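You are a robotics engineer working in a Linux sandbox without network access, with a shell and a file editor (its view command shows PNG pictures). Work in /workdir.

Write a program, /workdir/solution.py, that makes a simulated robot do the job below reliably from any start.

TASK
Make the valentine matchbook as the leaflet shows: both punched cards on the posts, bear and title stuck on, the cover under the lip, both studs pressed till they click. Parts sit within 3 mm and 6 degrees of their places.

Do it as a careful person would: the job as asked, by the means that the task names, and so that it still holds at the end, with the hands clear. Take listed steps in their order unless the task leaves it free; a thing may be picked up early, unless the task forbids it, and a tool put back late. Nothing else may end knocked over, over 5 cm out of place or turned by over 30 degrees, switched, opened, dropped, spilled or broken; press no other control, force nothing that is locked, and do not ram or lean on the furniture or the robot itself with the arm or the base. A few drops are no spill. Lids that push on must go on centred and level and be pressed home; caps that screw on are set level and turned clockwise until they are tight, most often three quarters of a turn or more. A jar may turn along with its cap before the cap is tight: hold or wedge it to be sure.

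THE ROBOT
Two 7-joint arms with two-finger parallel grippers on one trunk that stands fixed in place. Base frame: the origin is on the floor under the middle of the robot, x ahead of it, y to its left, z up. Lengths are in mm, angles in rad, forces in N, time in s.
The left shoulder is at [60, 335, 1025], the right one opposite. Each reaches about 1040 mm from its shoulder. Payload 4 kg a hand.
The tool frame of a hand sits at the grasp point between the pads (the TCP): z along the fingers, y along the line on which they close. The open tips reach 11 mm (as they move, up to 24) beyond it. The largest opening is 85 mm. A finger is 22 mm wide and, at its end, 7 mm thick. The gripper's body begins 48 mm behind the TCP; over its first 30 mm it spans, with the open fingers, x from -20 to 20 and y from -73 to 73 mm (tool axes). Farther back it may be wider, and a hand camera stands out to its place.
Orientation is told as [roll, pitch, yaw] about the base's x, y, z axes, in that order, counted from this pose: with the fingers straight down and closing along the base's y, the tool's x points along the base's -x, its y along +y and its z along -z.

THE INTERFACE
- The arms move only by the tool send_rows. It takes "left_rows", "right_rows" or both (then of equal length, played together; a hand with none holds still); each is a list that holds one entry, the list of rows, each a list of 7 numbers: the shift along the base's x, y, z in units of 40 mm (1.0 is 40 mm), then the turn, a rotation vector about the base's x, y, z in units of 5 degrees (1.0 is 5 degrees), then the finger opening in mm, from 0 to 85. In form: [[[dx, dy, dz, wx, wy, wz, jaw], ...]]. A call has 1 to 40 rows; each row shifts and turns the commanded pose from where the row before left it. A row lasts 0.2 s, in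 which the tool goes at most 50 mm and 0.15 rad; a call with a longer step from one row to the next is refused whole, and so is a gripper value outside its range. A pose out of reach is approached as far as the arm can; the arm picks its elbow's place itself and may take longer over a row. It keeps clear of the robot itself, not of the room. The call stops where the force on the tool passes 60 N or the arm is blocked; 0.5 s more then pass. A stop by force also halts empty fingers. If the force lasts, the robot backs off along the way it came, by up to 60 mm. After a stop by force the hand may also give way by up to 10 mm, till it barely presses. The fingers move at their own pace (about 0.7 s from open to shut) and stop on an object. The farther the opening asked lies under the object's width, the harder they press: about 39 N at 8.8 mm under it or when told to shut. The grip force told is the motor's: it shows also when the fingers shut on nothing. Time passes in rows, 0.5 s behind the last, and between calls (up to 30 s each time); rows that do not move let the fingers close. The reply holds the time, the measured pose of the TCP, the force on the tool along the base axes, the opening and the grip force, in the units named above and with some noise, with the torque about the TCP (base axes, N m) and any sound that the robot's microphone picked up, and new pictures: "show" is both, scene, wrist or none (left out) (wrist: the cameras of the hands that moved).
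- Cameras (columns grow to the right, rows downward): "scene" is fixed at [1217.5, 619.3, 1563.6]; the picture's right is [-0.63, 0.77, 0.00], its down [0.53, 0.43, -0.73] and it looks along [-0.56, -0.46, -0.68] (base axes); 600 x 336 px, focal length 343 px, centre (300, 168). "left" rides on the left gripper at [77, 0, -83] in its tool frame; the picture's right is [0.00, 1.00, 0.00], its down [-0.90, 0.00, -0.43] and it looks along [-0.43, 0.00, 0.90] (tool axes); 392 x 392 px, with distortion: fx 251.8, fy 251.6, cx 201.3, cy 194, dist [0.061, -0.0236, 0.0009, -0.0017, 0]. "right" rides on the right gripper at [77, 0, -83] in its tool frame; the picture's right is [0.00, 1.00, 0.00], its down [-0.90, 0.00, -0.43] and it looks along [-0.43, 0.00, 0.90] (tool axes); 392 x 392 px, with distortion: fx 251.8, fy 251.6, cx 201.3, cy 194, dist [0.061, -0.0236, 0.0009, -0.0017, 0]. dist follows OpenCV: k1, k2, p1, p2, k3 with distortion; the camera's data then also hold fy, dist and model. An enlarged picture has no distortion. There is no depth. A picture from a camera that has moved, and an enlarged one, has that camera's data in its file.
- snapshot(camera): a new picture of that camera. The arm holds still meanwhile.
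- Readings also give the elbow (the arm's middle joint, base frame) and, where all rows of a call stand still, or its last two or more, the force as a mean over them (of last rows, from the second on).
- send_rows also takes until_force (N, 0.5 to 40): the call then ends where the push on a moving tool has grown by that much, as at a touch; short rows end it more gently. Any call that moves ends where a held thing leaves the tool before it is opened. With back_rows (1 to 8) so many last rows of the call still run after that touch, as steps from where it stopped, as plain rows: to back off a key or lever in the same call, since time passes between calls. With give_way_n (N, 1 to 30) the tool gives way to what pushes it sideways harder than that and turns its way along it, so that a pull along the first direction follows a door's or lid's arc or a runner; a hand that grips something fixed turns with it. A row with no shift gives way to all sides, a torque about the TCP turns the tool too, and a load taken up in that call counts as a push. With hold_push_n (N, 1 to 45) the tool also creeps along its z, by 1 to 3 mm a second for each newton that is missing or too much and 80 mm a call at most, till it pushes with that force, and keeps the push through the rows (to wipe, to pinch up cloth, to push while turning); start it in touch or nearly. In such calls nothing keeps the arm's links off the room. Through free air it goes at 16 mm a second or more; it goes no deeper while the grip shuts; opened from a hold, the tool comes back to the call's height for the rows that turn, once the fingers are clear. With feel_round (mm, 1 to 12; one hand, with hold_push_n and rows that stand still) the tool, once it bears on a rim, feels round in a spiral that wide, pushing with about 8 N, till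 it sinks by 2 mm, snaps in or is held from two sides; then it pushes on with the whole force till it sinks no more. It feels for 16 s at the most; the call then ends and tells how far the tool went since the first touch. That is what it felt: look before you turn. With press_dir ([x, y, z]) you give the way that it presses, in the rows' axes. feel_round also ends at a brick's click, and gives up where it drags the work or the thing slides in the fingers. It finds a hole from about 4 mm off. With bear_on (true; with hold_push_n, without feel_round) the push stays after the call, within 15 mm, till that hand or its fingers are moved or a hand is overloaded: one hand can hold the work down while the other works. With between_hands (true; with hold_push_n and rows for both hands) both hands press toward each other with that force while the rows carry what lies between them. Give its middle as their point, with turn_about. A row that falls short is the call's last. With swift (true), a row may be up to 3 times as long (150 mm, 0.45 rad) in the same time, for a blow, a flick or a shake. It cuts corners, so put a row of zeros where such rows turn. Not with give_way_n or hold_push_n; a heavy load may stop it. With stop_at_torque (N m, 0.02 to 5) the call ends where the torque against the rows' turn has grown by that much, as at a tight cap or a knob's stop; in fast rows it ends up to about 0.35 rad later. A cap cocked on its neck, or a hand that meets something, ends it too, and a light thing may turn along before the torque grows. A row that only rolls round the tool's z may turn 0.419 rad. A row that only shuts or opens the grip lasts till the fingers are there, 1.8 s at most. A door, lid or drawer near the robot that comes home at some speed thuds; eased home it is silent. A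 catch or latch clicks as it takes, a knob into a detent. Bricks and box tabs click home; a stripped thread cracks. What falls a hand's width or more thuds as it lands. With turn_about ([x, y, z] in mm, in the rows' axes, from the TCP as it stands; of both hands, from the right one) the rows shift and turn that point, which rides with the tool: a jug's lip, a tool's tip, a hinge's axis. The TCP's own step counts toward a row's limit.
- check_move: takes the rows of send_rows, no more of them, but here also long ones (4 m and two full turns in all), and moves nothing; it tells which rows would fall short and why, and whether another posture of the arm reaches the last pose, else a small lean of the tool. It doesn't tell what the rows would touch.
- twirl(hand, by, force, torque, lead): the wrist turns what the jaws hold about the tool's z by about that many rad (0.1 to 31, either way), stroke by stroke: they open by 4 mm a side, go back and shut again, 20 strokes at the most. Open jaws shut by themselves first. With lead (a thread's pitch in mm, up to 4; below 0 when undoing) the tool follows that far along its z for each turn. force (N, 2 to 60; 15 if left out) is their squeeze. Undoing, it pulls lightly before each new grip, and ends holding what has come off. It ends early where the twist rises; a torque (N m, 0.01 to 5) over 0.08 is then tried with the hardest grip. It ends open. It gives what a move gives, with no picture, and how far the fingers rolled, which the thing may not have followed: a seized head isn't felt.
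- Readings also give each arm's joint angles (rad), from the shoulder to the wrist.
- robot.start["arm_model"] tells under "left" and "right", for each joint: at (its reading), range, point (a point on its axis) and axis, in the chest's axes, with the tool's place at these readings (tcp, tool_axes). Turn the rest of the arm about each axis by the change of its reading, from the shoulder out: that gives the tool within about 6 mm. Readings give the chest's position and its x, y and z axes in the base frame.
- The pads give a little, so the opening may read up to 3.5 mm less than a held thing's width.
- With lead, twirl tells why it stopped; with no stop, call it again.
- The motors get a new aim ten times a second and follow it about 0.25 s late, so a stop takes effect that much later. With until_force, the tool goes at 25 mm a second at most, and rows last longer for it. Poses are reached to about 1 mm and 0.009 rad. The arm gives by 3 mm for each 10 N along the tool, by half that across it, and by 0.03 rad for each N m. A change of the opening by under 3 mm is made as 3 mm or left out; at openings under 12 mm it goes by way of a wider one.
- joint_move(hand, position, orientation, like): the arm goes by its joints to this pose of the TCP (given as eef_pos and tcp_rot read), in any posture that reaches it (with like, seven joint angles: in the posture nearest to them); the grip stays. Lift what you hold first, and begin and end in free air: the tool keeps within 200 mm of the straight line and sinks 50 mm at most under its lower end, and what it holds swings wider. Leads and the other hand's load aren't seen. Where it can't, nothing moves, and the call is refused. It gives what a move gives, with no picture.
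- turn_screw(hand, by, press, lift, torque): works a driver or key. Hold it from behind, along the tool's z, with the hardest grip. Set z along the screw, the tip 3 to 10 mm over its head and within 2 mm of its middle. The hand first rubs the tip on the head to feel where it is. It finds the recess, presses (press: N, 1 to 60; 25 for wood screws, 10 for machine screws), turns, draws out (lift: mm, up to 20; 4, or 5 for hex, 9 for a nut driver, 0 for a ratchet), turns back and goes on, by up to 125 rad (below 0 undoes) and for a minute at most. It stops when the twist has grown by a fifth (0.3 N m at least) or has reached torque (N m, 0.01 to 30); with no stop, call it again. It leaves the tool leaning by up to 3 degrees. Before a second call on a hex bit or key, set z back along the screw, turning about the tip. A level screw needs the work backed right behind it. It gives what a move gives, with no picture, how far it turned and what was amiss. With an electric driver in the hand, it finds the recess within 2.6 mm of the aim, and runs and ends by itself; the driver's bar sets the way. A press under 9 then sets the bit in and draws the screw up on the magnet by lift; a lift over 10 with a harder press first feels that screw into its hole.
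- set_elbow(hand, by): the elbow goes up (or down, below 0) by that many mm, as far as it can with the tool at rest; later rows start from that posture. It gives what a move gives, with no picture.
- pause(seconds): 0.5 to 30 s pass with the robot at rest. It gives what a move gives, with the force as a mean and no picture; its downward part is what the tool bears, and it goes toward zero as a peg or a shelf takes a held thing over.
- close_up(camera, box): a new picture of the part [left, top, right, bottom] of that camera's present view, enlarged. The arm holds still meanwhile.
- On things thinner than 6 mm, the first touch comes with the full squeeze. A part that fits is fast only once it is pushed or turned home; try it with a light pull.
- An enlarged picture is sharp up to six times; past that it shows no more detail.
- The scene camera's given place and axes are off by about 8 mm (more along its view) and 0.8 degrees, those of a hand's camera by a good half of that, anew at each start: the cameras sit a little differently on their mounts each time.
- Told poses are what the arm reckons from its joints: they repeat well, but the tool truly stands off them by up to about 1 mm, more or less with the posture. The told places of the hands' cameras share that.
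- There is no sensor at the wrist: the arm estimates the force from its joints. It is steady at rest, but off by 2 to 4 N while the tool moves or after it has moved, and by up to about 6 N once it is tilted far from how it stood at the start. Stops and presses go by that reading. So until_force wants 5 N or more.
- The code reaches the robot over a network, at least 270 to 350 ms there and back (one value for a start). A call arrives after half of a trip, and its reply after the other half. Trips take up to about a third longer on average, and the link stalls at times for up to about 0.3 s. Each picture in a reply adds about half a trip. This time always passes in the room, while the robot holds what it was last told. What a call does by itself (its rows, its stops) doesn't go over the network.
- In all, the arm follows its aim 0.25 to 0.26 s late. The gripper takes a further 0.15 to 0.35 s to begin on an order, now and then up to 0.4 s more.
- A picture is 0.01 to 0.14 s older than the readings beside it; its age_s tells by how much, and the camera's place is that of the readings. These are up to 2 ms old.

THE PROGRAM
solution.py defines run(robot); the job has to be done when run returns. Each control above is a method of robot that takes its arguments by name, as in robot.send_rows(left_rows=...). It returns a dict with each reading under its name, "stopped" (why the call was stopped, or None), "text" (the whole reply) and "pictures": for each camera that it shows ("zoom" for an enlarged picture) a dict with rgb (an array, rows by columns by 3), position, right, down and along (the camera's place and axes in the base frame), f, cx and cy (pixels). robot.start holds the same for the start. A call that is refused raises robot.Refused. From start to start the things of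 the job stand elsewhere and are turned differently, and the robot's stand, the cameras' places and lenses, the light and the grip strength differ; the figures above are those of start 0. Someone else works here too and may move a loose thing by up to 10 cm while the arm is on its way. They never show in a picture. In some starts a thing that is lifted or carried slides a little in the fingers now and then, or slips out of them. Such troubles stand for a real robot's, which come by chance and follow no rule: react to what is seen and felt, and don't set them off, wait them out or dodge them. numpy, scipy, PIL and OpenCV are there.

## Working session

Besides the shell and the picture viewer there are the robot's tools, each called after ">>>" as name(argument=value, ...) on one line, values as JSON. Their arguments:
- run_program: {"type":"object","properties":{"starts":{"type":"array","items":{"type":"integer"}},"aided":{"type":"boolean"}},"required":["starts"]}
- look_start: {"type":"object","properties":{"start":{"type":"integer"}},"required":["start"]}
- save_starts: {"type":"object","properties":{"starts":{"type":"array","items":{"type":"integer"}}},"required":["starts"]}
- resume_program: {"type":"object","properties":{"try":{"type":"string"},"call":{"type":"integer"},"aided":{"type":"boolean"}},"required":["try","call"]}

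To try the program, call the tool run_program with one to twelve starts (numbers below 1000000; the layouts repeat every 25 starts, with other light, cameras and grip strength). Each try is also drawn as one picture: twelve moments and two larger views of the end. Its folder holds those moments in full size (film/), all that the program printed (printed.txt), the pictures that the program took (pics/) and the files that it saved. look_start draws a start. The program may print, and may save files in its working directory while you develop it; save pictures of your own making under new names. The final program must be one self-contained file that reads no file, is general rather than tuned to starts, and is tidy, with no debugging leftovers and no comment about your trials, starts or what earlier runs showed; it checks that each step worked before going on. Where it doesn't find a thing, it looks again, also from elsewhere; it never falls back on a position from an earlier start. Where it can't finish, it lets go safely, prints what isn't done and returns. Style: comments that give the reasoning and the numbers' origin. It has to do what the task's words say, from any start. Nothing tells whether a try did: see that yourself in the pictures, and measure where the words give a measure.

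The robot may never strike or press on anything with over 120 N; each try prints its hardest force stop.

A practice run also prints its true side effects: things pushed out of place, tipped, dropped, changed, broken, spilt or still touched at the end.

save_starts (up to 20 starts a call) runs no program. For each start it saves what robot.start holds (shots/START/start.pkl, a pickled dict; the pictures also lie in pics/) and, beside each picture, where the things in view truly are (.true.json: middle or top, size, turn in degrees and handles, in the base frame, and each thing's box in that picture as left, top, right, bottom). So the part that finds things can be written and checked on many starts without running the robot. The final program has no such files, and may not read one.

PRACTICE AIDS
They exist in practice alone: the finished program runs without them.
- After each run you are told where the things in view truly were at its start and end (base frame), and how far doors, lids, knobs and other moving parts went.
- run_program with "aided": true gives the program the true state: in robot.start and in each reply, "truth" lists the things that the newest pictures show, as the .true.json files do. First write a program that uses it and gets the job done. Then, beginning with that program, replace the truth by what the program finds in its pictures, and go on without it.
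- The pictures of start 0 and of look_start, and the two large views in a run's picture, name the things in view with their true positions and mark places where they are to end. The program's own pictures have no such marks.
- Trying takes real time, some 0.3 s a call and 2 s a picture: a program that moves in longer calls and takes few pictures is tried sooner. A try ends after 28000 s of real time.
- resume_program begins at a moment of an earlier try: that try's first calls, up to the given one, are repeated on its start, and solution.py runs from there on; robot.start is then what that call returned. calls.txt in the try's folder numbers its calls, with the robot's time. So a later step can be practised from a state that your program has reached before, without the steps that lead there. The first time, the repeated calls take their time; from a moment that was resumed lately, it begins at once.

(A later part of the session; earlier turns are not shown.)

```bash
cd /workdir; ls; wc -l src/*.py; cat src/a_base.py
```

```text
__pycache__
dev
pics
runs
shots
solution.py
src
start0
  464 src/a_base.py
  206 src/b_kit.py
  155 src/c_job.py
  381 src/d_parts.py
  125 src/e_folds.py
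  358 src/f_studs.py
   80 src/g_main.py
 1769 total
"""Make the valentine matchbook: cards on the posts, bear, cover, lip, studs, title.

Lengths are in mm, angles in degrees, forces in N.  Places on the book are given in the book's frame:
origin in the middle of the back panel's upper face, y along the wrap toward the lip, z up.
The sizes of the parts were measured in enlarged pictures, their places on the book in the leaflet.
"""
import itertools
from contextlib import contextmanager, suppress
from functools import cache

import cv2
import numpy as np
from scipy.ndimage import gaussian_filter1d, map_coordinates, maximum_filter1d
from scipy.optimize import least_squares, linprog
from scipy.spatial.transform import Rotation

UP = np.array([0.0, 0.0, 1.0])
DOWN = np.diag([-1.0, 1.0, -1.0])           # tool axes at roll = pitch = yaw = 0
CAMERA = np.array([77.0, 0.0, -83.0])       # the hand camera's place in the tool frame
WRIST, REACH = 309.0, 722.0                 # arm model: wrist behind the TCP; shoulder to wrist is 731 at most
YAW_RANGE = {"left": (-35.0, 305.0), "right": (-305.0, 25.0)}   # what the last joint allows
POSTURE = (-40, 25, -45, 80, 20, 85, 100)   # joint angles at rest; the right arm's are counted as a mirror image


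class Failure(Exception):
    """A step could not be done; the text says what was seen or felt."""


class Slip(Failure):
    """What the fingers held has left them."""


class GiveUp(Exception):
    """Trying again has not helped."""


# ---------------------------------------------------------------- geometry

def vec(*values):
    return np.array(values, float)


def turn(rotvec):
    return Rotation.from_rotvec(np.radians(rotvec)).as_matrix()


def rotvec(matrix):
    return np.degrees(Rotation.from_matrix(matrix).as_rotvec())


def heading(angle):
    return vec(np.cos(np.radians(angle)), np.sin(np.radians(angle)), 0)


def bearing(direction):
    return np.degrees(np.arctan2(direction[1], direction[0]))


def orient(yaw, tilt=0.0, toward=0.0):
    """Tool axes for fingers pointing down at this yaw, the wrist then leant by tilt toward a bearing."""
    return turn(tilt * heading(toward + 90)) @ turn(yaw * UP) @ DOWN


def tip(opening):
    """How far the finger tips lie beyond the TCP: 11 mm open, 24.5 shut, on a 57.5 mm link."""
    return np.sqrt(57.5 ** 2 - (37 - (85.4 - opening) / 2) ** 2) - 33


class Frame:
    """A place with axes; calling it turns local coordinates into the base frame."""

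    def __init__(self, origin, axes=np.eye(3)):
        self.origin, self.axes = np.array(origin, float), axes

    def __call__(self, *point):
        return self.origin + np.asarray(point[0] if len(point) == 1 else point, float) @ self.axes.T

    def local(self, points):
        return (np.asarray(points, float) - self.origin) @ self.axes

    def moved(self, shift, spin=(0, 0, 0)):
        return Frame(self(shift), self.axes @ turn(spin))

    def seen_from(self, other):
        return Frame(other.local(self.origin), other.axes.T @ self.axes)

    def carried_by(self, other):
        return Frame(other(self.origin), other.axes @ self.axes)

    @property
    def yaw(self):
        return bearing(self.axes[:, 0])

    def level(self):
        return Frame(self.origin, turn(self.yaw * UP))


def posed(anchor, axes, point):
    """The pose that brings a point of the tool (anchor) to a point of the room."""
    return Frame(point - axes @ anchor, axes)


def raised(frame, by):
    return Frame(frame.origin + by * UP, frame.axes)


def near(a, b):
    """Whether two sightings are of one thing; the narrowest things here are 14 mm wide."""
    return np.linalg.norm((a - b)[:2]) < 13


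def carrying(held, place):
    """The pose that brings a part, which sits in the tool's frame as `held`, to a place."""
    return Frame((0, 0, 0)).seen_from(held).carried_by(place)


# ---------------------------------------------------------------- pictures

def tint(rgb, shade=0.33):
    """Colours on a log scale on which a shadow counts `shade` times as much as a change of hue."""
    logs = np.log(np.float32(rgb) + 10)
    return logs - (1 - shade) * logs.mean(-1, keepdims=True)


class Picture:
    """A picture whose camera pose is corrected by the calibration of the hand that took it."""

    def __init__(self, data, arm):
        self.data, self.arm = data, arm
        self.rgb = data["rgb"].astype(np.float32)
        axes = np.column_stack([data["right"], data["down"], data["along"]])
        self.told = Frame(data["position"] - arm.skew, Rotation.from_matrix(axes).as_matrix())
        self.eye = self.mounted(arm.mount, arm.bias)

    def mounted(self, mount, bias):
        return Frame(self.told.origin + bias, self.told.axes).moved(mount[:3], mount[3:])

    def pixels(self, points):
        d, local = self.data, self.eye.local(points)
        depth = np.maximum(local[..., 2], 1.0)
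        x, y = np.clip(local[..., 0] / depth, -1.2, 1.2), np.clip(local[..., 1] / depth, -1.2, 1.2)
        k1, k2, p1, p2, k3 = d["dist"] if d.get("dist") is not None else np.zeros(5)
        r2 = x * x + y * y
        gain = 1 + r2 * (k1 + r2 * (k2 + r2 * k3))
        u = x * gain + 2 * p1 * x * y + p2 * (r2 + 2 * x * x)
        v = y * gain + p1 * (r2 + 2 * y * y) + 2 * p2 * x * y
        return np.stack([d["cx"] + d["f"] * u, d["cy"] + d.get("fy", d["f"]) * v], -1)

    def sample(self, image, points):
        """Values of a one-channel image at 3-D points; NaN outside the picture."""
        px = self.pixels(points) - 0.5
        return map_coordinates(image, [px[..., 1], px[..., 0]], order=1, cval=np.nan)

    def pixel_size(self, point):
        return np.linalg.norm(point - self.eye.origin) / self.data["f"]

    def red(self):
        """The mat is dark blue-green, so every part stands out from it in the red channel."""
        return self.rgb[..., 0]

    def redness(self):
        """About 0.4 on a stud, 0.27 on the lip and the title, under 0.15 on all else near the board."""
        red, green, _ = cv2.split(cv2.GaussianBlur(self.rgb, (0, 0), 0.8))
        return (red - green) / (red + green + 20)

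    def yellowness(self):
        """0.15 or more on the brass of posts and pins, about 0 on all else."""
        _, green, blue = cv2.split(cv2.GaussianBlur(self.rgb, (0, 0), 0.6))
        return (green - blue) / (green + blue + 100)

    def colour(self, points):
        return np.nan_to_num([np.nanmedian(self.sample(self.rgb[..., k], points)) for k in range(3)])

    def likeness(self, colour, shade, limit):
        """Brightest where the picture has this colour; all that differs by over `limit` is equally dark."""
        change = tint(cv2.GaussianBlur(self.rgb, (0, 0), 0.8), shade) - tint(colour, shade)
        return -np.minimum(np.linalg.norm(change, axis=2), limit).astype(np.float32)


def plane_grid(frame, half_x, half_y, step):
    x, y = np.meshgrid(np.arange(-half_x, half_x + step / 2, step),
                       np.arange(-half_y, half_y + step / 2, step), indexing="ij")
    return frame(np.stack([x, y, 0 * x], -1))


class Outline:
    """Points along a flat part's edge, on its upper face, with their outward normals."""

    def __init__(self, corners, thickness, holes=(), spacing=2.0, margin=2.0):
        corners = np.array([(x, y, 0.0) for x, y in corners]).reshape(-1, 3)
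        points, normals = [], []
        for a, b in zip(corners, np.roll(corners, -1, 0)):
            length = np.linalg.norm(b - a)
            inset = min(margin, length / 3)
            for s in np.linspace(inset, length - inset, max(1, int(length / spacing))):
                points.append(a + (b - a) * s / length)
                normals.append(np.cross(b - a, UP) / length)
        for (x, y, radius), angle in itertools.product(holes, range(0, 360, 20)):
            points.append(vec(x, y, 0) + radius * heading(angle))
            normals.append(-heading(angle))
        self.corners, self.thickness = corners, thickness
        self.points, self.normals = np.array(points), np.array(normals)


def box(x0, x1, y0, y1):
    return [(x0, y0), (x1, y0), (x1, y1), (x0, y1)]


def trace(picture, image, frame, outline, reach):
    """Look up to `reach` across the outline for the step from bright inside to dark outside.

    Gives which points found one, the rays to it in the camera's axes, and each one's uncertainty.
    """
    pixel = picture.pixel_size(frame.origin)
    blur = max(reach / 8, pixel)
    s = np.arange(-reach - 2 * blur, reach + 2 * blur, blur / 2)
    lines = outline.points[:, None] + s[:, None] * outline.normals[:, None]
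    profile = picture.sample(image, frame(lines))
    seen = np.isfinite(profile).all(1)
    fall = -gaussian_filter1d(np.nan_to_num(profile), 2, axis=1, order=1, mode="nearest")
    rows, peak = np.arange(len(fall)), fall[:, 3:-3].argmax(1) + 3
    before, top, after = (fall[rows, peak + k] for k in (-1, 0, 1))
    seen &= (top >= before) & (top >= after) & (top > 0)
    if seen.any():
        seen &= top > 0.3 * np.percentile(top[seen], 75)
    offset = s[peak] + blur / 4 * (before - after) / np.minimum(before - 2 * top + after, -1e-6)
    found = outline.points + offset[:, None] * outline.normals
    # An edge that faces the camera shows its cut side too, which may pass for part or for ground.
    view = frame.local(picture.eye.origin) - outline.points
    side = outline.thickness * np.maximum((view * outline.normals).sum(1) / view[:, 2], 0)
    found -= 0.5 * side[:, None] * outline.normals
    return seen, picture.eye.local(frame(found[seen])), (max(reach / 8, 0.5 * pixel, 0.1) + side)[seen]


def misfit(eye, frame, outline, seen, rays, sigma):
    """By how many sigmas the traced rays miss the outline when the part lies at `frame`."""
    eye = eye.seen_from(frame)
    rays = rays @ eye.axes.T
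    hits = eye.origin - rays * (eye.origin[2] / rays[:, 2:])
    return ((hits - outline.points[seen]) * outline.normals[seen]).sum(1) / sigma


def tamed(residuals):
    """Cauchy weighting, so that edges of fingers, shadows or print do not pull a fit."""
    return np.sign(residuals) * np.sqrt(np.log1p(residuals ** 2))


FLAT = vec(20, 20, 0.01, 0.01, 0.01, 20)    # how free each of x, y, z and the three turns is in a fit


def fit(picture, image, frame, outline, reach=8.0, freedom=FLAT):
    """Draw an outline onto a part's edges, coarse to fine. Gives its frame and the points that agree."""
    change, agree = np.zeros(6), np.zeros(len(outline.points), bool)
    finest = max(min(reach, 1.2), 3 * picture.pixel_size(frame.origin))
    for r in np.geomspace(max(reach, finest), finest, 4):
        edges = trace(picture, image, frame.moved(change[:3], change[3:]), outline, r)
        if edges[0].sum() < 8:
            return frame, agree

        def errors(c):
            return misfit(picture.eye, frame.moved(c[:3], c[3:]), outline, *edges)

        change = least_squares(lambda c: np.r_[tamed(errors(c)), c / freedom], change,
                               x_scale=np.minimum(freedom, 1), method="lm").x
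    agree[np.flatnonzero(edges[0])[np.abs(errors(change)) < 2.5]] = True
    return frame.moved(change[:3], change[3:]), agree


# ---------------------------------------------------------------- arms

class Arm:
    """One arm, worked in base coordinates that are corrected by its own small `bias`."""

    def __init__(self, robot, side, shared):
        self.robot, self.side, self.shared = robot, side, shared
        sign = 1 if side == "left" else -1
        self.shoulder = vec(60, sign * 335, 1025)
        self.home = Frame((480, sign * 420, 1100), orient(sign * 90))     # higher than anything on the table
        self.lens = robot.start["pictures"][side]
        self.mount, self.bias, self.skew, self.skews = np.zeros(6), np.zeros(3), np.zeros(3), []
        self.jaw = 85.0
        self.aim = self.tool
        self.busy = False                   # while it has to stay where it is
        self.source = None                  # while it holds something: the pose in which it took it

    def call(self, control, **arguments):
        try:
            return getattr(self.robot, control)(**arguments)
        except self.robot.Refused as refusal:
            self.aim = self.tool
            raise Failure(f"the {self.side} arm refused {control}: {refusal}") from refusal

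    def reading(self, name):
        return self.shared["reply"][f"{self.side}_{name}"]

    @property
    def tool(self):
        return Frame(self.reading("eef_pos") + self.bias,
                     Rotation.from_euler("xyz", self.reading("tcp_rot")).as_matrix() @ DOWN)

    @property
    def support(self):
        """The upward force on the tool."""
        return self.reading("ft_force")[2]

    def lean_and_yaw(self, axes):
        """Split an orientation into a lean and a yaw within the wrist's range, so turns go the right way round."""
        back = -axes[:, 2]
        lean = np.degrees(np.arccos(np.clip(back[2], -1, 1))) * heading(bearing(back) + 90)
        yaw = bearing((turn(-lean) @ axes @ DOWN)[:, 0])
        middle = np.mean(YAW_RANGE[self.side])
        return np.r_[lean[:2], middle + (yaw - middle + 180) % 360 - 180]

    def reaches(self, pose):
        low, high = YAW_RANGE[self.side]
        return (np.linalg.norm(pose(0, 0, -WRIST) - self.shoulder) < REACH
                and low <= self.lean_and_yaw(pose.axes)[2] <= high)

    def between(self, start, goal, speed):
        """Poses from one to another, at steps of `speed` mm and at most 7.5 degrees."""
        a, b = self.lean_and_yaw(start.axes), self.lean_and_yaw(goal.axes)
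        count = int(max(np.linalg.norm(goal.origin - start.origin) / speed, np.linalg.norm(b - a) / 7.5)) + 1
        return [Frame(origin, turn(vec(*angles[:2], 0)) @ orient(angles[2]))
                for origin, angles in zip(np.linspace(start.origin, goal.origin, count + 1), np.linspace(a, b, count + 1))]

    def rows_to(self, pose, speed):
        rows = []
        for step in self.between(self.aim, pose, speed)[1:]:
            rows.append([*(step.origin - self.aim.origin) / 40, *rotvec(step.axes @ self.aim.axes.T) / 5, self.jaw])
            self.aim = step
        return rows

    def send(self, rows, rest=1, **options):
        rows = np.array(rows + [[0] * 6 + [self.jaw]] * rest, float).tolist()
        for first in range(0, len(rows), 40):
            reply = self.call("send_rows", **{f"{self.side}_rows": [rows[first:first + 40]]}, **options)
            self.shared["reply"] = reply
            self.shared["snaps"] += "heard: snap" in reply["text"]
            log_reply(self, reply)
            if reply["stopped"]:
                self.aim = self.tool
                if "left the tool" in reply["stopped"]:
                    self.source = None
                    raise Slip(f"something slipped out of the {self.side} hand")
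                raise Failure(f"the {self.side} hand was stopped: {reply['stopped']}")

    def follow(self, *poses, speed=35.0, rest=1):
        """Go on from the commanded pose, as is right while touching something."""
        self.send([row for pose in poses for row in self.rows_to(pose, speed)], rest)

    def play(self, steps, speed):
        """Follow (pose, opening) pairs."""
        rows = []
        for pose, self.jaw in steps:
            rows += self.rows_to(pose, speed)
        self.send(rows, rest=2)

    def pose_at(self, angles):
        """Where the tool stands at these joint angles, by the arm's model."""
        model = self.robot.start["arm_model"][self.side]
        pose = Frame(model["tcp"], np.transpose(model["tool_axes"]))
        for change, point, axis in reversed(list(zip(angles - model["at"], model["point"], model["axis"]))):
            spin = turn(np.degrees(change) * np.array(axis))
            pose = Frame(point + spin @ (pose.origin - point), spin @ pose.axes)
        return Frame(pose.origin + self.robot.start["chest position"], pose.axes)

    def unwind(self):
        """Take up the rest posture, every joint far from its ends. A joint move strays too far if it is over 100 degrees."""
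        now, goal = np.array(self.reading("joint angles")), np.radians(POSTURE)
        stages = np.linspace(now, goal, int(np.degrees(np.abs(goal - now).max()) / 100) * 2 + 2)[1:-1]
        for pose, angles in [(self.pose_at(angles), angles) for angles in stages] + [(self.home, goal)]:
            self.shared["reply"] = self.call(
                "joint_move", hand=self.side, position=pose.origin.tolist(), like=angles.tolist(),
                orientation=Rotation.from_matrix(pose.axes @ DOWN).as_euler("xyz").tolist())
            log("unwound", self.side, np.degrees(self.reading("joint angles")).round(), self.tool.origin)
        self.aim = self.tool

    def shift(self, by, speed=10.0, rest=1):
        self.follow(Frame(self.aim.origin + by, self.aim.axes), speed=speed, rest=rest)

    def go(self, *poses, speed=35.0, jaw=None):
        """Go through free air, from the measured pose so that errors do not add up."""
        self.aim = self.tool
        self.jaw = self.jaw if jaw is None else jaw
        self.follow(*poses, speed=speed)

    def lower(self, pose, *heights):
        """Come down over a pose by way of these heights.

        Joint friction scatters each stop by about 0.3 mm, so only half of what is left gets corrected.
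        """
        self.go(raised(pose, heights[0]), speed=10)
        for height in heights[1:]:
            error = self.tool.seen_from(self.aim)
            self.aim = self.aim.moved(error.origin / 2, rotvec(error.axes) / 2)
            self.follow(raised(pose, height), speed=2)

    def grip(self, opening):
        self.jaw = opening
        self.send([], rest=5)
        return self.reading("grip_width")

    def seize(self, width, *openings):
        """Close on a thing of this width, to the first of these openings that gives a firm grip."""
        pose, before = self.aim, self.jaw
        for opening in openings:
            if abs(self.grip(opening) - (width - 1)) < 2.5 and self.reading("grasp_force") > 10:      # the pads give
                self.source = pose
                return
        log("no grip", self.reading("grip_width"), self.reading("grasp_force"))
        self.grip(before)
        raise Failure(f"the {self.side} hand did not get a grip")

    def release(self, opening):
        self.source = None
        self.grip(opening)

    def steer(self, spot, sink=0.0):
        """The arm yields aslant under load and drags what it bears on. This step takes that drift from a spot back."""
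        self.shift(0.8 * (spot - self.tool.origin) * vec(1, 1, 0) - UP * sink, speed=1.0, rest=2)

    def press(self, force, step=2.0, depth=40.0):
        """Sink until the tool bears `force` more than now, or something clicks. Says whether it got that far.

        A force stop would make the other hand give way too, so this goes by steps.
        """
        base, spot, snaps = self.support, self.tool.origin, self.shared["snaps"]
        for _ in range(int(depth / step)):
            self.steer(spot, step)
            if self.support - base >= force or self.shared["snaps"] > snaps:
                return True
        return False

    def feel_round(self):
        """Feel for a hole within 4 mm. Such a call always ends with a stop."""
        with suppress(Failure):
            self.send([], rest=3, hold_push_n=5, feel_round=4, press_dir=[0, 0, -1])

    def ease(self):
        """Take the load off without dragging what the tool bears on."""
        self.follow(self.tool, speed=3, rest=2)

    def picture(self, data):
        """The told places of camera and tool disagree by a steady millimetre or so; the tool's is taken as right."""
        self.skews.append(data["position"] + self.bias - self.tool(CAMERA))
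        self.skew = np.median(self.skews, axis=0)
        return Picture(data, self)

    def snapshot(self):
        return self.picture(self.call("snapshot", camera=self.side)["pictures"][self.side])

    def zoom(self, points, margin=10.0):
        """An enlarged picture that holds these points with a margin in mm around them."""
        tool = self.tool
        axes = tool.axes @ np.column_stack([(0, 1, 0), (-0.902, 0, -0.431), (-0.431, 0, 0.902)])
        view = Picture(dict(self.lens, position=tool(CAMERA) - self.bias + self.skew,
                            right=axes[:, 0], down=axes[:, 1], along=axes[:, 2]), self)
        points, size = np.atleast_2d(points), view.rgb.shape[0]
        px = np.clip(view.pixels(points), 0, size)
        half = np.ptp(px, axis=0).max() / 2 + margin / view.pixel_size(points.mean(0))
        half = int(np.clip(half, size / 12 + 1, size / 2))
        u, v = np.clip((px.min(0) + px.max(0)) / 2, half, size - half).astype(int).tolist()
        reply = self.call("close_up", camera=self.side, box=[u - half, v - half, u + half, v + half])
        return self.picture(reply["pictures"]["zoom"])
```

```bash
cd /workdir; cat src/c_job.py; cat dev/dbg.py; cat dev/e4.py; cat dev/build.sh
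```

```text
# ---------------------------------------------------------------- the job

CORNER = vec(-11, 0, tip(0))                # the low corner of shut fingers when the camera is on the upper side
PRESSER = orient(118, 60, 118)              # the left hand's thin way in beside the right one, clear of the stand
CALIBRATION_VIEWS = {                       # yaw, distance, lean, bearing of the lean, place along the wrap
    "right": [(-10, 280, 0, 180, -60), (-270, 230, 10, -90, -60), (-180, 200, 25, 180, -30), (-90, 140, 20, -90, 30)],
    "left": [(10, 280, 0, 180, 0), (270, 230, 10, 135, -30), (180, 200, 25, 180, -30), (90, 140, 15, 135, 20)]}


class Bench:
    """The two arms at the board: getting about, and finding the wrap."""

    def __init__(self, robot):
        self.shared = {"reply": robot.start, "snaps": 0}
        self.left, self.right = Arm(robot, "left", self.shared), Arm(robot, "right", self.shared)
        self.board = self.book = None       # the wrap where it first lay, and where it lies now

    def hands(self):
        return [arm for arm in (self.right, self.left) if not arm.busy]

    def free(self, arm, pose, opening, boxes=(), margin=1.0):
        return arm.reaches(pose) and clearance(pose.seen_from(self.board), hand_balls(opening), ROOM + list(boxes)) > margin

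    def gate(self):
        """The left hand's way in and out, in front of the leaflet stand."""
        return Frame(self.board(-150, 130, 220), orient(70))

    def travel(self, arm, pose, jaw=None, height=55.0):
        """Go up, over and down, with the finger tips at least `height` over the wrap on the way."""
        here, level = arm.tool, self.board.origin[2] + height + 24
        path = [raised(here, level - here.origin[2])] if here.origin[2] < level else []
        if arm is self.left and (self.board.local(here.origin)[1] > 260) != (self.board.local(pose.origin)[1] > 260):
            path.append(self.gate())
        if pose.origin[2] < level:
            path.append(raised(pose, level - pose.origin[2]))
        arm.go(*path, pose, jaw=jaw)
        error = arm.tool.seen_from(pose)
        if np.linalg.norm(error.origin) > 4 or np.linalg.norm(rotvec(error.axes)) > 3:
            raise Failure(f"the {arm.side} arm did not reach the pose asked of it")

    def rest(self, arm, jaw=None):
        self.travel(arm, arm.home, jaw)
        log("rest", arm.side, np.degrees(arm.reading("joint angles")).round())
        if arm.reading("joint angles")[5] < 0:      # the wrist has flipped over on the way
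            arm.unwind()

    def make_way(self, arm):
        """Send the other hand to its rest, unless it is there or busy."""
        other = self.left if arm is self.right else self.right
        if not other.busy and np.linalg.norm(other.tool.origin - other.home.origin) > 20:
            self.rest(other)

    def let_go(self, arm):
        """Put what the hand holds back where it came from, and lift the hand clear."""
        if arm.source is not None:
            with suppress(Failure):
                self.travel(arm, raised(arm.source, 12))
                arm.lower(arm.source, 5, 0.5)
            arm.release(arm.reading("grip_width") + 10)
        if arm.tool.origin[2] < WRAP_Z + 70:
            arm.go(raised(arm.tool, 30), speed=6)

    @contextmanager
    def guarded(self):
        """If what is done within fails, say why and free the hands, ready for another try."""
        try:
            yield
        except Failure as failure:
            print(f"trouble: {failure}")
            log("TROUBLE", failure); truth(self.left.robot, *(["stud"] if 'stud' in self.now else ["punched", "padded"]), cam="scene")
            for arm in self.hands():
                with suppress(Failure):
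                    self.let_go(arm)
            checkpoint(self, "trouble")

    def viewpoint(self, arm, target, yaw, distance, lean=0.0, toward=None, aside=10.0):
        """A pose with the target `distance` from the camera and `aside` degrees off the fingers' direction.

        The wrist leans toward the shoulder, or as asked, by as much more as reach and room need.
        """
        toward = bearing(arm.shoulder - target) if toward is None else toward
        anchor = CAMERA + distance * (turn(vec(0, -aside, 0)) @ UP)
        for more, swing in itertools.product(range(0, 45, 3), (0, -25, 25)):
            pose = posed(anchor, orient(yaw, lean + more, toward + swing), target)
            if self.free(arm, pose, 85, margin=12):
                return pose
        raise Failure(f"the {arm.side} hand cannot look at {np.round(target)}")

    def find_wrap(self):
        """Find the long bright wrap on the dark board, from high above."""
        for y in (-60, -200, 60):
            self.right.go(Frame((560, y, 1090), orient(-20, 10, 180)))
            picture = self.right.snapshot()
            frame, score = search(picture, picture.red(), Frame((640, y, WRAP_Z)), (159, 219), WRAP,
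                                  range(-24, 25, 3), step=3, rim=18)
            frame, agree = fit(picture, picture.red(), frame, WRAP)
            log("wrap coarse", frame, score, agree.mean())
            if score > 0.7 and agree.mean() > 0.6:
                self.book = self.board = frame
                return
        raise Failure("the wrap is not to be seen on the table")

    def calibrate(self, arm):
        """Find how the camera sits on its mount, from views of the wrap and a touch. Gives the wrap's frame."""
        shots = []
        for yaw, distance, lean, toward, y in CALIBRATION_VIEWS[arm.side]:
            self.travel(arm, self.viewpoint(arm, self.book(0, y, 0), yaw, distance, lean, toward, aside=18), jaw=85)
            picture = arm.zoom(self.book(WRAP.corners), margin=18)
            frame, agree = fit(picture, picture.red(), self.book, WRAP, 14, vec(20, 20, 5, 0.5, 0.5, 5))
            log("view", arm.side, yaw, frame, agree.mean())
            if agree.mean() > 0.45:
                shots.append((picture, trace(picture, picture.red(), frame, WRAP, 2.0)))
        if len(shots) < 3:
            raise Failure(f"the {arm.side} camera does not show the wrap well enough")
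        seen = self.solve_mount(shots, self.book, 20.0)[1]
        axes = orient(-90, 30, -90) if arm is self.right else PRESSER
        self.travel(arm, posed(CORNER, axes, seen(0, -10, 7)), jaw=0)
        if not arm.press(5, depth=20):
            raise Failure("the wrap is not felt where it is seen")
        height = arm.tool(CORNER)[2] + 0.3  # pad and card give that much under 5 N
        log("felt", seen, height, arm.reading("ft_force"))
        arm.shift(15 * UP)
        arm.mount, wrap = self.solve_mount(shots, raised(seen, height - seen.origin[2]), 0.1)
        return wrap

    @staticmethod
    def solve_mount(shots, guess, height_error):
        # Unknowns and their spreads: the mount, the wrap's place and yaw, and the arm's own error in each view.
        spread = np.r_[4, 4, 10, [0.3] * 3, 20, 20, height_error, 5, ([0.4] * 3 + [0.05] * 3) * len(shots)]

        def wrap(c):
            return guess.level().moved(c[6:9], c[9] * UP)

        def errors(c):
            return np.concatenate([misfit(p.mounted(c[:6] + own, 0), wrap(c), WRAP, *edges)
                                   for (p, edges), own in zip(shots, c[10:].reshape(-1, 6))])

        c = np.zeros(len(spread))
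        for weigh in (lambda r: r / 3, tamed):
            c = least_squares(lambda c: np.r_[weigh(errors(c)), c / spread], c, x_scale=spread, method="lm").x
        log("mount", c[:6], wrap(c), "rms", np.median(np.abs(errors(c))))
        return c[:6], wrap(c)

    def set_up(self):
        """Find the wrap and bring both hands to agree on where it is."""
        for arm in (self.left, self.right):
            arm.go(raised(arm.tool, arm.home.origin[2] - arm.tool.origin[2]))
            arm.unwind()
        self.find_wrap()
        self.book = self.board = self.calibrate(self.right)
        self.rest(self.right)
        self.left.bias = self.book.origin - self.calibrate(self.left).origin
        self.rest(self.left)


def _fmt(v):
    if isinstance(v, Frame): return f"<{np.round(v.origin,2).tolist()} y{v.yaw:.2f} t{np.degrees(np.arccos(min(1,abs(v.axes[2,2])))):.1f}>"
    if isinstance(v, np.ndarray): return str(np.round(v,2).tolist())
    if isinstance(v, (float,np.floating)): return f"{v:.2f}"
    return str(v)
_T=[None,None]
def log(*a):
    t=_T[0]['reply']['time_s'] if _T[0] else ''
    with open('log.txt','a') as f: f.write(f"{t} "+' '.join(_fmt(v) for v in a)+'\n')
def truth(robot,*names,r=None,cam='scene'):
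    r=r or robot.snapshot(camera=cam); out=[]
    for t in r.get('truth',[]):
        if any(n in t['name'] for n in names):
            nm=t['name'].replace('matchbook ','').replace('padded ','').replace('punched ','')
            out.append(f"{nm}:{t['now']}" if 'now' in t else f"{nm}:{[int(v) for v in t['centre']]} y{t['yaw']} t{t['tilt']}")
    log('   TRUE',' | '.join(sorted(out)))
import json as _json
def _enc(v):
    if isinstance(v,Frame): return {'F':[v.origin.tolist(),v.axes.tolist()]}
    if isinstance(v,np.ndarray): return {'A':v.tolist()}
    return v
def _dec(v):
    if isinstance(v,dict) and 'F' in v: return Frame(v['F'][0],np.array(v['F'][1]))
    if isinstance(v,dict) and 'A' in v: return np.array(v['A'])
    return v
def _pack(v):
    if isinstance(v,Frame): return ('#F',v.origin,v.axes)
    if isinstance(v,Arm): return ('#A',v.side)
    if isinstance(v,Picture): return ('#P',{k:_pack(x) for k,x in vars(v).items() if k!='rgb'})
    if isinstance(v,dict): return {k:_pack(x) for k,x in v.items()}
    if isinstance(v,(list,tuple)): return type(v)(_pack(x) for x in v)
    return v
def _unpack(v,j):
    if isinstance(v,tuple) and v and isinstance(v[0],str) and v[0][:1]=='#':
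        if v[0]=='#F': return Frame(v[1],v[2])
        if v[0]=='#A': return getattr(j,v[1])
        p=Picture.__new__(Picture); p.__dict__.update(_unpack(v[1],j)); p.rgb=p.data['rgb'].astype(np.float32); return p
    if isinstance(v,dict): return {k:_unpack(x,j) for k,x in v.items()}
    if isinstance(v,(list,tuple)): return type(v)(_unpack(x,j) for x in v)
    return v
def checkpoint(j,name):
    import pickle,zlib
    t=j.shared['reply']['time_s']; name=short(name)
    st={'name':name,'time':t,'job':_pack({k:v for k,v in vars(j).items() if k not in('shared','left','right','parts')}),
        'parts':[_pack({k:getattr(p,k) for k in('frame','face','lost')}) for p in j.parts],
        **{a.side:_pack({k:v for k,v in vars(a).items() if k not in('robot','shared','lens','home')}) for a in(j.left,j.right)},
        'start':{k:_T[1][k] for k in('arm_model','chest position')},'lens':{a.side:{k:v for k,v in a.lens.items() if k!='rgb'} for a in(j.left,j.right)}}
    open(f's{t:06.1f}_{name}.st','wb').write(zlib.compress(pickle.dumps(st)))
    if name!='trouble': log('CHECKPOINT',name)
    if name=='bear': truth(j.left.robot,'punched','bear',cam='right')
    if name=='title': truth(j.left.robot,'title','press stud',cam='right'); hinges(j.left.robot,'end'); log('DONE')
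def state():
    import pickle,zlib,base64
    return pickle.loads(zlib.decompress(base64.b64decode(STATE)))
def restore(robot,cls,st):
    if not robot.start.get('pictures'): robot.start['pictures']={}
    for s in('left','right'): robot.start['pictures'][s]=dict(st['lens'][s],rgb=np.zeros((392,392,3),np.uint8))
    robot.start.update(st.get('start',{})); j=cls(robot); _T[0]=j.shared
    j.__dict__.update(_unpack(st['job'],j))
    for a in(j.left,j.right): a.__dict__.update(_unpack(st[a.side],j))
    for p,d in zip(j.parts,st['parts']): p.__dict__.update(_unpack(d,j))
    return j
def hinges(robot,tag=''):
    r=robot.snapshot(camera='scene'); T={t['name']:t for t in r.get('truth',[])}
    for c in('left','right'):
        if not all('matchbook wrap '+n in T for n in('spine','front cover','foot fold','lip')):
            T.update({t['name']:t for t in robot.snapshot(camera=c).get('truth',[])})
    g=lambda n:T.get('matchbook wrap '+n,{}).get('now'); w=T.get('matchbook wrap',{})
    log(f"   HINGE {tag} spine {g('spine')} cover {g('front cover')} foot {g('foot fold')} lip {g('lip')} | {w.get('centre')} y{w.get('yaw')} t{w.get('tilt')}")
def log_reply(arm,reply):
    extra=[l for l in reply['text'].split('\n') if l and not l.startswith(('time_s','left_','right_','chest','left joints allow','right joints allow'))]
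    q=np.degrees(arm.reading('joint angles')); lim=np.array([175,126,175,145,175,117,175])
    if (np.abs(q)>lim-8).any() or q[3]<12: extra.append('NEAR LIMIT')
    if extra: log('   REPLY',arm.side,' / '.join(extra)[:330],'q',np.degrees(arm.reading('joint angles')).round(),'tool',arm.tool.origin)

NAMES=['setup','parts','parked','blue','pink','bear','folded','stud1','stud2','title']
def short(name):
    return next((n for n,k in zip(NAMES,['finding the wrap','finding the parts','standing','blue','pink','bear','folding','first stud','second stud','title']) if k in name),name)
def where():
    import traceback,sys
    return '>'.join(f'{f.name}:{f.lineno}' for f in traceback.extract_tb(sys.exc_info()[2]))[-200:]
def run(robot):
    _T[1]=robot.start
    try: job(robot)
    except Exception as e: log('CRASH',where(),repr(e))
_K=[0]
def keep(tag,picture,**kw):
    import pickle; _K[0]+=1; t=_T[0]['reply']['time_s']
    pickle.dump((picture.data,picture.arm.mount,picture.arm.bias,picture.arm.skew,{k:_enc(v) for k,v in kw.items()}),open(f'k{t:06.1f}_{tag}.pkl','wb'))
VERBOSE=False
def print(*a,**k): pass
import random
DROPS={}; J=[None]
_go=Arm.go
def _g(arm,*poses,speed=35.0,jaw=None):
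    name=short(getattr(J[0],'now','')) if J[0] else None
    if arm.source is not None and DROPS.get(name) and speed in(35,12):
        f=DROPS[name].pop(0); arm.aim=arm.tool; rows=[r for p in poses for r in arm.rows_to(p,20)]
        d=np.cumsum([np.hypot(r[0],r[1]) for r in rows]); n=int(np.searchsorted(d,d[-1]*f))+1
        arm.jaw=min(85,arm.reading('grip_width')+12); rows=rows[:n]; rows[-1][6]=arm.jaw
        try: arm.send(rows,rest=3)
        except Slip: pass
        arm.source=None; arm.aim=arm.tool
        raise Slip(f'forced drop {name} {f:.2f}')
    _go(arm,*poses,speed=speed,jaw=jaw)
Arm.go=_g
def prepare(j):
    J[0]=j; rnd=random.Random(int(abs(j.right.tool.origin[0])*100)); u=rnd.uniform
    DROPS.update({'parked':[u(.3,1)],'stud1':[u(.1,1)],'stud2':[u(.4,1)],'title':[u(0,1),u(.3,1)]})
    DROPS[rnd.choice(['blue','pink','pink','bear','bear'])]=[u(.2,1)]
def job(robot):
    if 'STATE' in globals():
        st=state(); j=restore(robot,Matchbook,st)
        if st['name']=='trouble':
            j.resume=NAMES.index(short(j.now))
            if not j.left.busy: j.look_at_book()
        else: j.resume=NAMES.index(st['name'])+1
    else:
        j=Matchbook(robot); _T[0]=j.shared
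    if 'prepare' in globals(): prepare(j)
    j.make()
#!/bin/bash
# build.sh [experiment] [run checkpoint-or-time]: the latter two embed a saved state and print the call to resume from
cd /workdir; cat src/*.py dev/dbg.py ${1:-dev/e1.py} > solution.py
if [ -n "$2" ]; then python3 - "$2" "$3" <<'P'
import sys,glob,base64
d=glob.glob(f'/workdir/runs/{sys.argv[1]}')[0]
f=sorted(glob.glob(f'{d}/s*{sys.argv[2]}*.st'))[-1]; t=float(f.split('/s')[-1].split('_')[0])
open('/workdir/solution.py','a').write(f'\nSTATE={base64.b64encode(open(f,"rb").read())!r}\n')
print(f,''.join(l for l in open(d+'/calls.txt') if f" {t} " in l)[:400])
P
fi
python3 -m py_compile solution.py; true
```

```bash
cd /workdir; cat src/b_kit.py; cat src/g_main.py
```

```text
# ---------------------------------------------------------------- the kit

WRAP_Z = 769.0                              # first guess of the wrap's height; each hand then feels it
MAT, TABLE = -11.0, -19.0                   # heights under the wrap's upper face
WRAP = Outline(box(-35, 35, -147, 82), 1.0, spacing=3)
POSTS, POST_TOP = ((18, 43), (-18, 43)), 6.6
CLOSED, COVER_TOP = Outline(box(-35, 35, -53, 51.5), 1.0, spacing=3), 7.3
LIP, LIP_TOP, STUD_TOP = Outline(box(-35, 35, 29, 51.5), 1.0), 7.8, 17.0
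SOCKET = Outline([1.3 * heading(a)[:2] for a in range(0, 360, 20)], 0.0)
HOLDERS, HOLDER_TOP, HOLDER_FLOOR = ((-75, -160), (-75, -205)), -2.5, -6.7
CARD = Outline(box(-29, 29, -48, 48), 1.2, holes=[(-18, 41, 3), (18, 41, 3)])
TITLE = Outline([(-28, -7), (28, -7), (28, 7), (-28, 7), (-20.4, 0)], 2.0)
BEAR = Outline([(-7.5, -32), (-2.8, -31.5), (-0.5, -29), (6.8, -28.1), (8.2, -26), (8.5, -23), (11.2, -19.8),
                (10.6, -18.3), (7.8, -17.8), (7.4, -13), (12.4, -4.6), (12.7, -0.7), (9, 5.1), (9.4, 15.5),
                (5.2, 16.9), (4.6, 26.1), (6, 30.4), (4.2, 32.1), (-0.8, 30.3), (-5.9, 32.2), (-7.6, 30.3),
                (-5.9, 25.6), (-6.2, 17.1), (-9.4, 15.8), (-9.4, 3.7), (-12, 0.9), (-12.8, -2.3), (-9.4, -10.8),
                (-6.8, -13.1), (-7.4, -18.1), (-11.2, -21.9), (-9.2, -24.3), (-10, -26), (-9.4, -30.5)], 2.4)

# Boxes (x0, x1, y0, y1, top, slant in x per height) that a hand keeps out of: table, board, the craft
# things behind the board, and the leaflet's slanting stand on its left with the ribs that prop it.
ROOM = [(-160, 900, -900, 900, TABLE, 0), (-105, 95, -300, 240, MAT, 0), (150, 900, -900, 900, 40, 0),
        (-135, -62, 258, 750, 250, 0.52), (-60, 110, 330, 750, 250, 0)]
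# What stands on the board, in the same form: the plinth under the wrap, the parts' beds, the stud holders.
FIXTURES = [(-31, 31, -115, 62, -1, 0), (20, 50, 152, 218, 1, 0), (20, 50, -278, -212, 1, 0),
            (-65, -55, 152, 188, 1, 0), (-75, -44, -269, -261, 1, 0)]
FIXTURES += [(x - 7, x + 7, y - 7, y + 7, HOLDER_TOP, 0) for x, y in HOLDERS]


def bounds(points):
    """The box under these points."""
    (x0, y0, _), (x1, y1, top) = np.min(points, 0), np.max(points, 0)
    return x0, x1, y0, y1, top, 0


def grown(boxes, sideways, upward):
    return np.add(boxes, (-sideways, sideways, -sideways, sideways, upward, 0)).tolist()


def heights(boxes, points):
    """How high the boxes stand at each point."""
    x0, x1, y0, y1, top, _ = np.transpose(boxes)
    x, y = points[:, :1], points[:, 1:2]
    return np.where((x0 <= x) & (x <= x1) & (y0 <= y) & (y <= y1), top, TABLE).max(1)


@cache
def hand_balls(opening):
    """Points and balls (x, y, z, radius) that stand for fingers, links, body, camera and wrist, in the tool frame."""
    end, half = tip(opening), opening / 2
    fingers = [(x, side * (half + out), end - back, 0) for x in (-11, -4, 4, 11) for side in (-1, 1)
               for out, back in ((0, 0), (0, 12), (0, 24), (7, 0), (7, 6), (14, 12), (14, 24))]
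    links = [(0, side * (half / 2 + 30), -30, 18) for side in (-1, 1)]
    body = [(0, y, -63, 24) for y in (-50, -17, 17, 50)]
    return np.array(fingers + links + body + [(77, 0, -95, 25)] + [(0, 0, z, 46) for z in range(-125, -310, -45)])


def clearance(pose, balls, boxes):
    """The least distance between a hand and boxes that stand on the ground; pose and boxes share one frame."""
    x, y, z = pose(balls[:, :3]).T[..., None]
    x0, x1, y0, y1, top, slant = np.transpose(boxes)
    gaps = np.stack([np.maximum(x0 + slant * z - x, x - x1 - slant * z), np.maximum(y0 - y, y - y1), z - top])
    distance = np.linalg.norm(np.maximum(gaps, 0), axis=0) + np.minimum(gaps.max(0), 0)
    return (distance - balls[:, 3:]).min()


def pinch(point, axes, opening, depth):
    """The pose in which the pads close round `point` and their lowest corner is `depth` under it."""
    slope = axes[2, 0]
    low = np.clip(25 * slope, -11, 11)      # the more the hand leans, the nearer its low corner the pad bears
    return posed(vec(-low, 0, tip(opening)), axes, point - UP * (depth - (11 - abs(low)) * abs(slope)))


def paint(corners, size, step, yaw):
    """A polygon as a mask on a square plane_grid, turned by yaw."""
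    corners = np.array(corners)[:, :2] @ turn(yaw * UP)[:2, :2].T
    mask = np.zeros((int(2 * size / step + 1.5),) * 2, np.uint8)
    cv2.fillPoly(mask, [np.round(((corners + size) / step)[:, ::-1] * 16).astype(np.int32)], 1, shift=4)
    return mask


def flatten(picture, image, frame, half_x, half_y, step):
    """A plane as seen from straight above; what is out of view gets the picture's median."""
    blur = max(0.5, 0.4 * step / picture.pixel_size(frame.origin))
    grid = plane_grid(frame, half_x, half_y, step)
    return cv2.merge([np.nan_to_num(picture.sample(channel, grid), nan=np.median(channel)).astype(np.float32)
                      for channel in cv2.split(cv2.GaussianBlur(image, (0, 0), blur))])


def sweep(picture, image, around, half, outline, yaws, step, rate):
    """Try a shape at all places and yaws on a plane. Gives the frame that `rate` scores best, and that score."""
    size = np.ceil((np.linalg.norm(outline.corners, axis=1).max() + 8) / step) * step
    flat = flatten(picture, image, around, half[0] + size, half[1] + size, step)
    best = (around, -np.inf)
    for yaw in yaws:
        score = rate(flat, paint(outline.corners, size, step, yaw).astype(np.float32), size, yaw)
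        score = np.where(score <= 1, score, -1)         # a blank patch has no correlation
        i, j = np.unravel_index(score.argmax(), score.shape)
        if score[i, j] > best[1]:
            best = (around.moved(vec(i * step - half[0], j * step - half[1], 0), yaw * UP), float(score[i, j]))
    return best


def widened(mask, pixels):
    return np.float32(cv2.distanceTransform(np.uint8(mask == 0), cv2.DIST_L2, cv2.DIST_MASK_PRECISE) <= pixels + 0.3)


def search(picture, image, around, half, outline, yaws, step=2.0, rim=8.0):
    """Where a bright shape with a dark rim fits best. Gives its frame and the correlation."""
    def rate(flat, shape, *_):
        return cv2.matchTemplate(flat, shape, cv2.TM_CCOEFF_NORMED, mask=widened(shape, rim / step))

    return sweep(picture, image, around, half, outline, yaws, step, rate)


class Part:
    """A flat part, pinched across x. Its bed is given on the board, its place on the book."""

    yaws = range(-90, 90, 10)               # most outlines are the same both ways round; a fall does not turn it that far

    def __init__(self, name, outline, bed, place):
        self.name, self.outline, self.place = name, outline, vec(*place)
        self.bed = vec(*bed, outline.thickness + 1)
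        self.half = np.abs(outline.corners).max(0)[:2]
        self.width = 2 * self.half[0]
        self.area = np.pad(2.0 * np.argwhere(paint(outline.corners, 50, 2, 0)) - 50, ((0, 0), (0, 1)))
        self.frame = None                   # where it was last known to lie
        self.face = None                    # the picture in which it was first found, and its frame there
        self.lost = True                    # whenever it may not lie there

    def hunt(self, picture, around, half, yaws, step):
        """Its rough frame and a score. If it was never seen, it has to stand out from the dark mat."""
        if self.face is None:
            return search(picture, picture.red(), around, half, self.outline, yaws, step, 4)
        return self.recognise(picture, around, half, yaws, step)


class Card(Part):
    depth, least_depth = 3.8, 3.0           # how far the finger tips should, and must, get under its upper face
    spots, spins = (-10, -20, -33, 5, 20, 33, -38, 38), (0,)        # where and which way it can be pinched

    def grips(self):
        """Points along y and leans; upright and near the middle if the room allows."""
        return [(y, lean) for ys in (self.spots[:3], self.spots[3:]) for lean in range(0, 50, 10) for y in ys]

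    @staticmethod
    def colour(picture, frame):
        return picture.colour(plane_grid(frame.moved((0, 22, 0)), 20, 12, 2))       # no finger hides this end

    def recognise(self, picture, around, half, yaws, step):
        """By its hue alone, which is all that tells the pink card from the wrap."""
        return search(picture, picture.likeness(self.colour(*self.face), 0.1, 0.15), around, half, CARD, yaws, step, 6)

    def follow(self, picture, guess, freedom, reach=2):
        """Its exact frame, if the guess is right to within `reach`, and the share of its edge that was seen."""
        frame, agree = fit(picture, picture.likeness(self.colour(picture, guess), 0.33, 0.25), guess, CARD, reach, freedom)
        log("card", frame.seen_from(guess), rotvec(frame.seen_from(guess).axes), agree.mean())
        return frame, agree.mean()

    def see(self, picture, guess):
        """Its exact frame within 10 mm and 8 degrees of a guess, and a score."""
        image = picture.likeness(self.colour(picture, guess), 0.1, 0.15)
        frame, likeness = search(picture, image, guess, (10, 10), CARD, range(-8, 9, 2), 1, 4)
        frame, share = self.follow(picture, frame, vec(9, 9, 0.3, 0.5, 0.5, 9), 3)
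        return frame, (likeness + share) / 2


class Sticker(Part):
    """It is pinched at `hold` along y and pinned down at `pin`. It is thick enough to be taken off a bare top.

    Its route from the bed does not run along any edge, over which it could tumble glue side up if it fell.
    """

    spots, spins = (0, -8, 8), (0, 90, -90)

    def __init__(self, name, outline, bed, place, hold, pin, route):
        super().__init__(name, outline, bed, place)
        self.hold, self.pin, self.route = hold, pin, route
        self.depth, self.least_depth = outline.thickness + 1.2, outline.thickness - 0.8

    def grips(self):
        return [(self.hold, 45)]            # so far over, the hand leaves room for the other

    def recognise(self, picture, around, half, yaws, step):
        """By its print as first seen, whatever lies behind it."""
        def rate(flat, shape, size, yaw):
            first, frame = self.face
            face = flatten(first, first.rgb, frame.moved((0, 0, 0), -yaw * UP), size, size, step)
            return cv2.matchTemplate(tint(flat), tint(face), cv2.TM_CCOEFF_NORMED, mask=shape)

        return sweep(picture, picture.rgb, around, half, self.outline, yaws, step, rate)

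    def see(self, picture, guess):
        """Its exact frame within 8 mm and 12 degrees of a guess, and a score."""
        if self.face is not None:
            return self.recognise(picture, guess, (8, 8), np.arange(-12, 12.1, 0.75), 0.5)
        frame, likeness = self.hunt(picture, guess, (10, 10), range(-8, 9, 4), 1)
        frame, agree = fit(picture, picture.red(), frame, self.outline, 3, vec(9, 9, 0.3, 0.1, 0.1, 9))
        return frame, (likeness + agree.mean()) / 2


class Title(Sticker):
    def hunt(self, picture, around, half, yaws, step):
        """As a red bar: its fine print is only recognised once its height and slope are known."""
        return search(picture, picture.redness(), around, half, self.outline, yaws, step, 4)


class Matchbook(Studs):
    """The job, step by step."""

    def persist(self, step, *arguments, tries=6):
        """Repeat a step until it has worked."""
        for again in range(tries):
            with self.guarded():
                if again and self.book is not None and not self.left.busy:
                    self.look_at_book()
                return step(*arguments)
        raise GiveUp(f"gave up after {tries} tries")

    def find_parts(self):
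        """Get to know how each part looks while it lies alone on its bed."""
        for part in sorted(self.parts, key=lambda part: part.bed[1]):
            if part.lost:
                self.find_part(part)

    def fold(self):
        """Fold both flaps. The left hand stays on the lip, which would spring back."""
        self.check_card(self.right, self.parts[1])      # sticking the bear on may have lifted it
        self.gather_studs(2)
        self.make_way(self.left)
        self.fold_cover(); checkpoint(self, "cover")
        self.fold_lip()
        self.left.busy = self.closed = True
        self.right.ease()
        self.right.shift(15 * UP, speed=4)

    def leave_lip(self):
        self.left.busy = False
        self.left.ease()
        self.left.shift(20 * UP, speed=4)
        self.left.shift(self.book.axes @ vec(-20, 40, 20))

    def first_stud(self):
        self.fasten(18)
        hinges(self.left.robot, "stud 1")
        self.leave_lip()

    def steps(self):
        blue, pink, bear, title = self.parts
        return [("finding the wrap", self.persist, self.set_up),
                ("finding the parts", self.persist, self.find_parts),
                ("standing the studs up", self.gather_studs, 2),
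                ("threading the blue card", self.persist, self.thread_card, blue),
                ("threading the pink card", self.persist, self.thread_card, pink),
                ("sticking the bear on", self.persist, self.stick, bear),
                ("folding cover and lip", self.fold),
                ("pressing the first stud in", self.persist, self.first_stud),
                ("pressing the second stud in", self.persist, self.fasten, -18),
                ("sticking the title on", self.persist, self.stick, title)]

    def make(self):
        steps = self.steps()
        steps = steps[getattr(self, "resume", 0):]  # DEBUG
        try:
            while steps:
                self.now = steps[0][0]  # DEBUG
                _, step, *arguments = steps[0]
                step(*arguments)
                checkpoint(self, self.now)
                steps.pop(0)
        except Exception as trouble:        # whatever it was, the hands have to end empty and clear
            log("CRASH", where(), repr(trouble))
            print(f"stopped: {trouble}")
            for name, *_ in steps:
                print(f"not done: {name}")
        for arm in (self.right, self.left):
            with suppress(Failure):
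                self.let_go(arm)
        for arm in (self.left, self.right):
            with suppress(Failure):
                arm.go(arm.home) if self.board is None else self.rest(arm)


def run(robot):
    Matchbook(robot).make()
```

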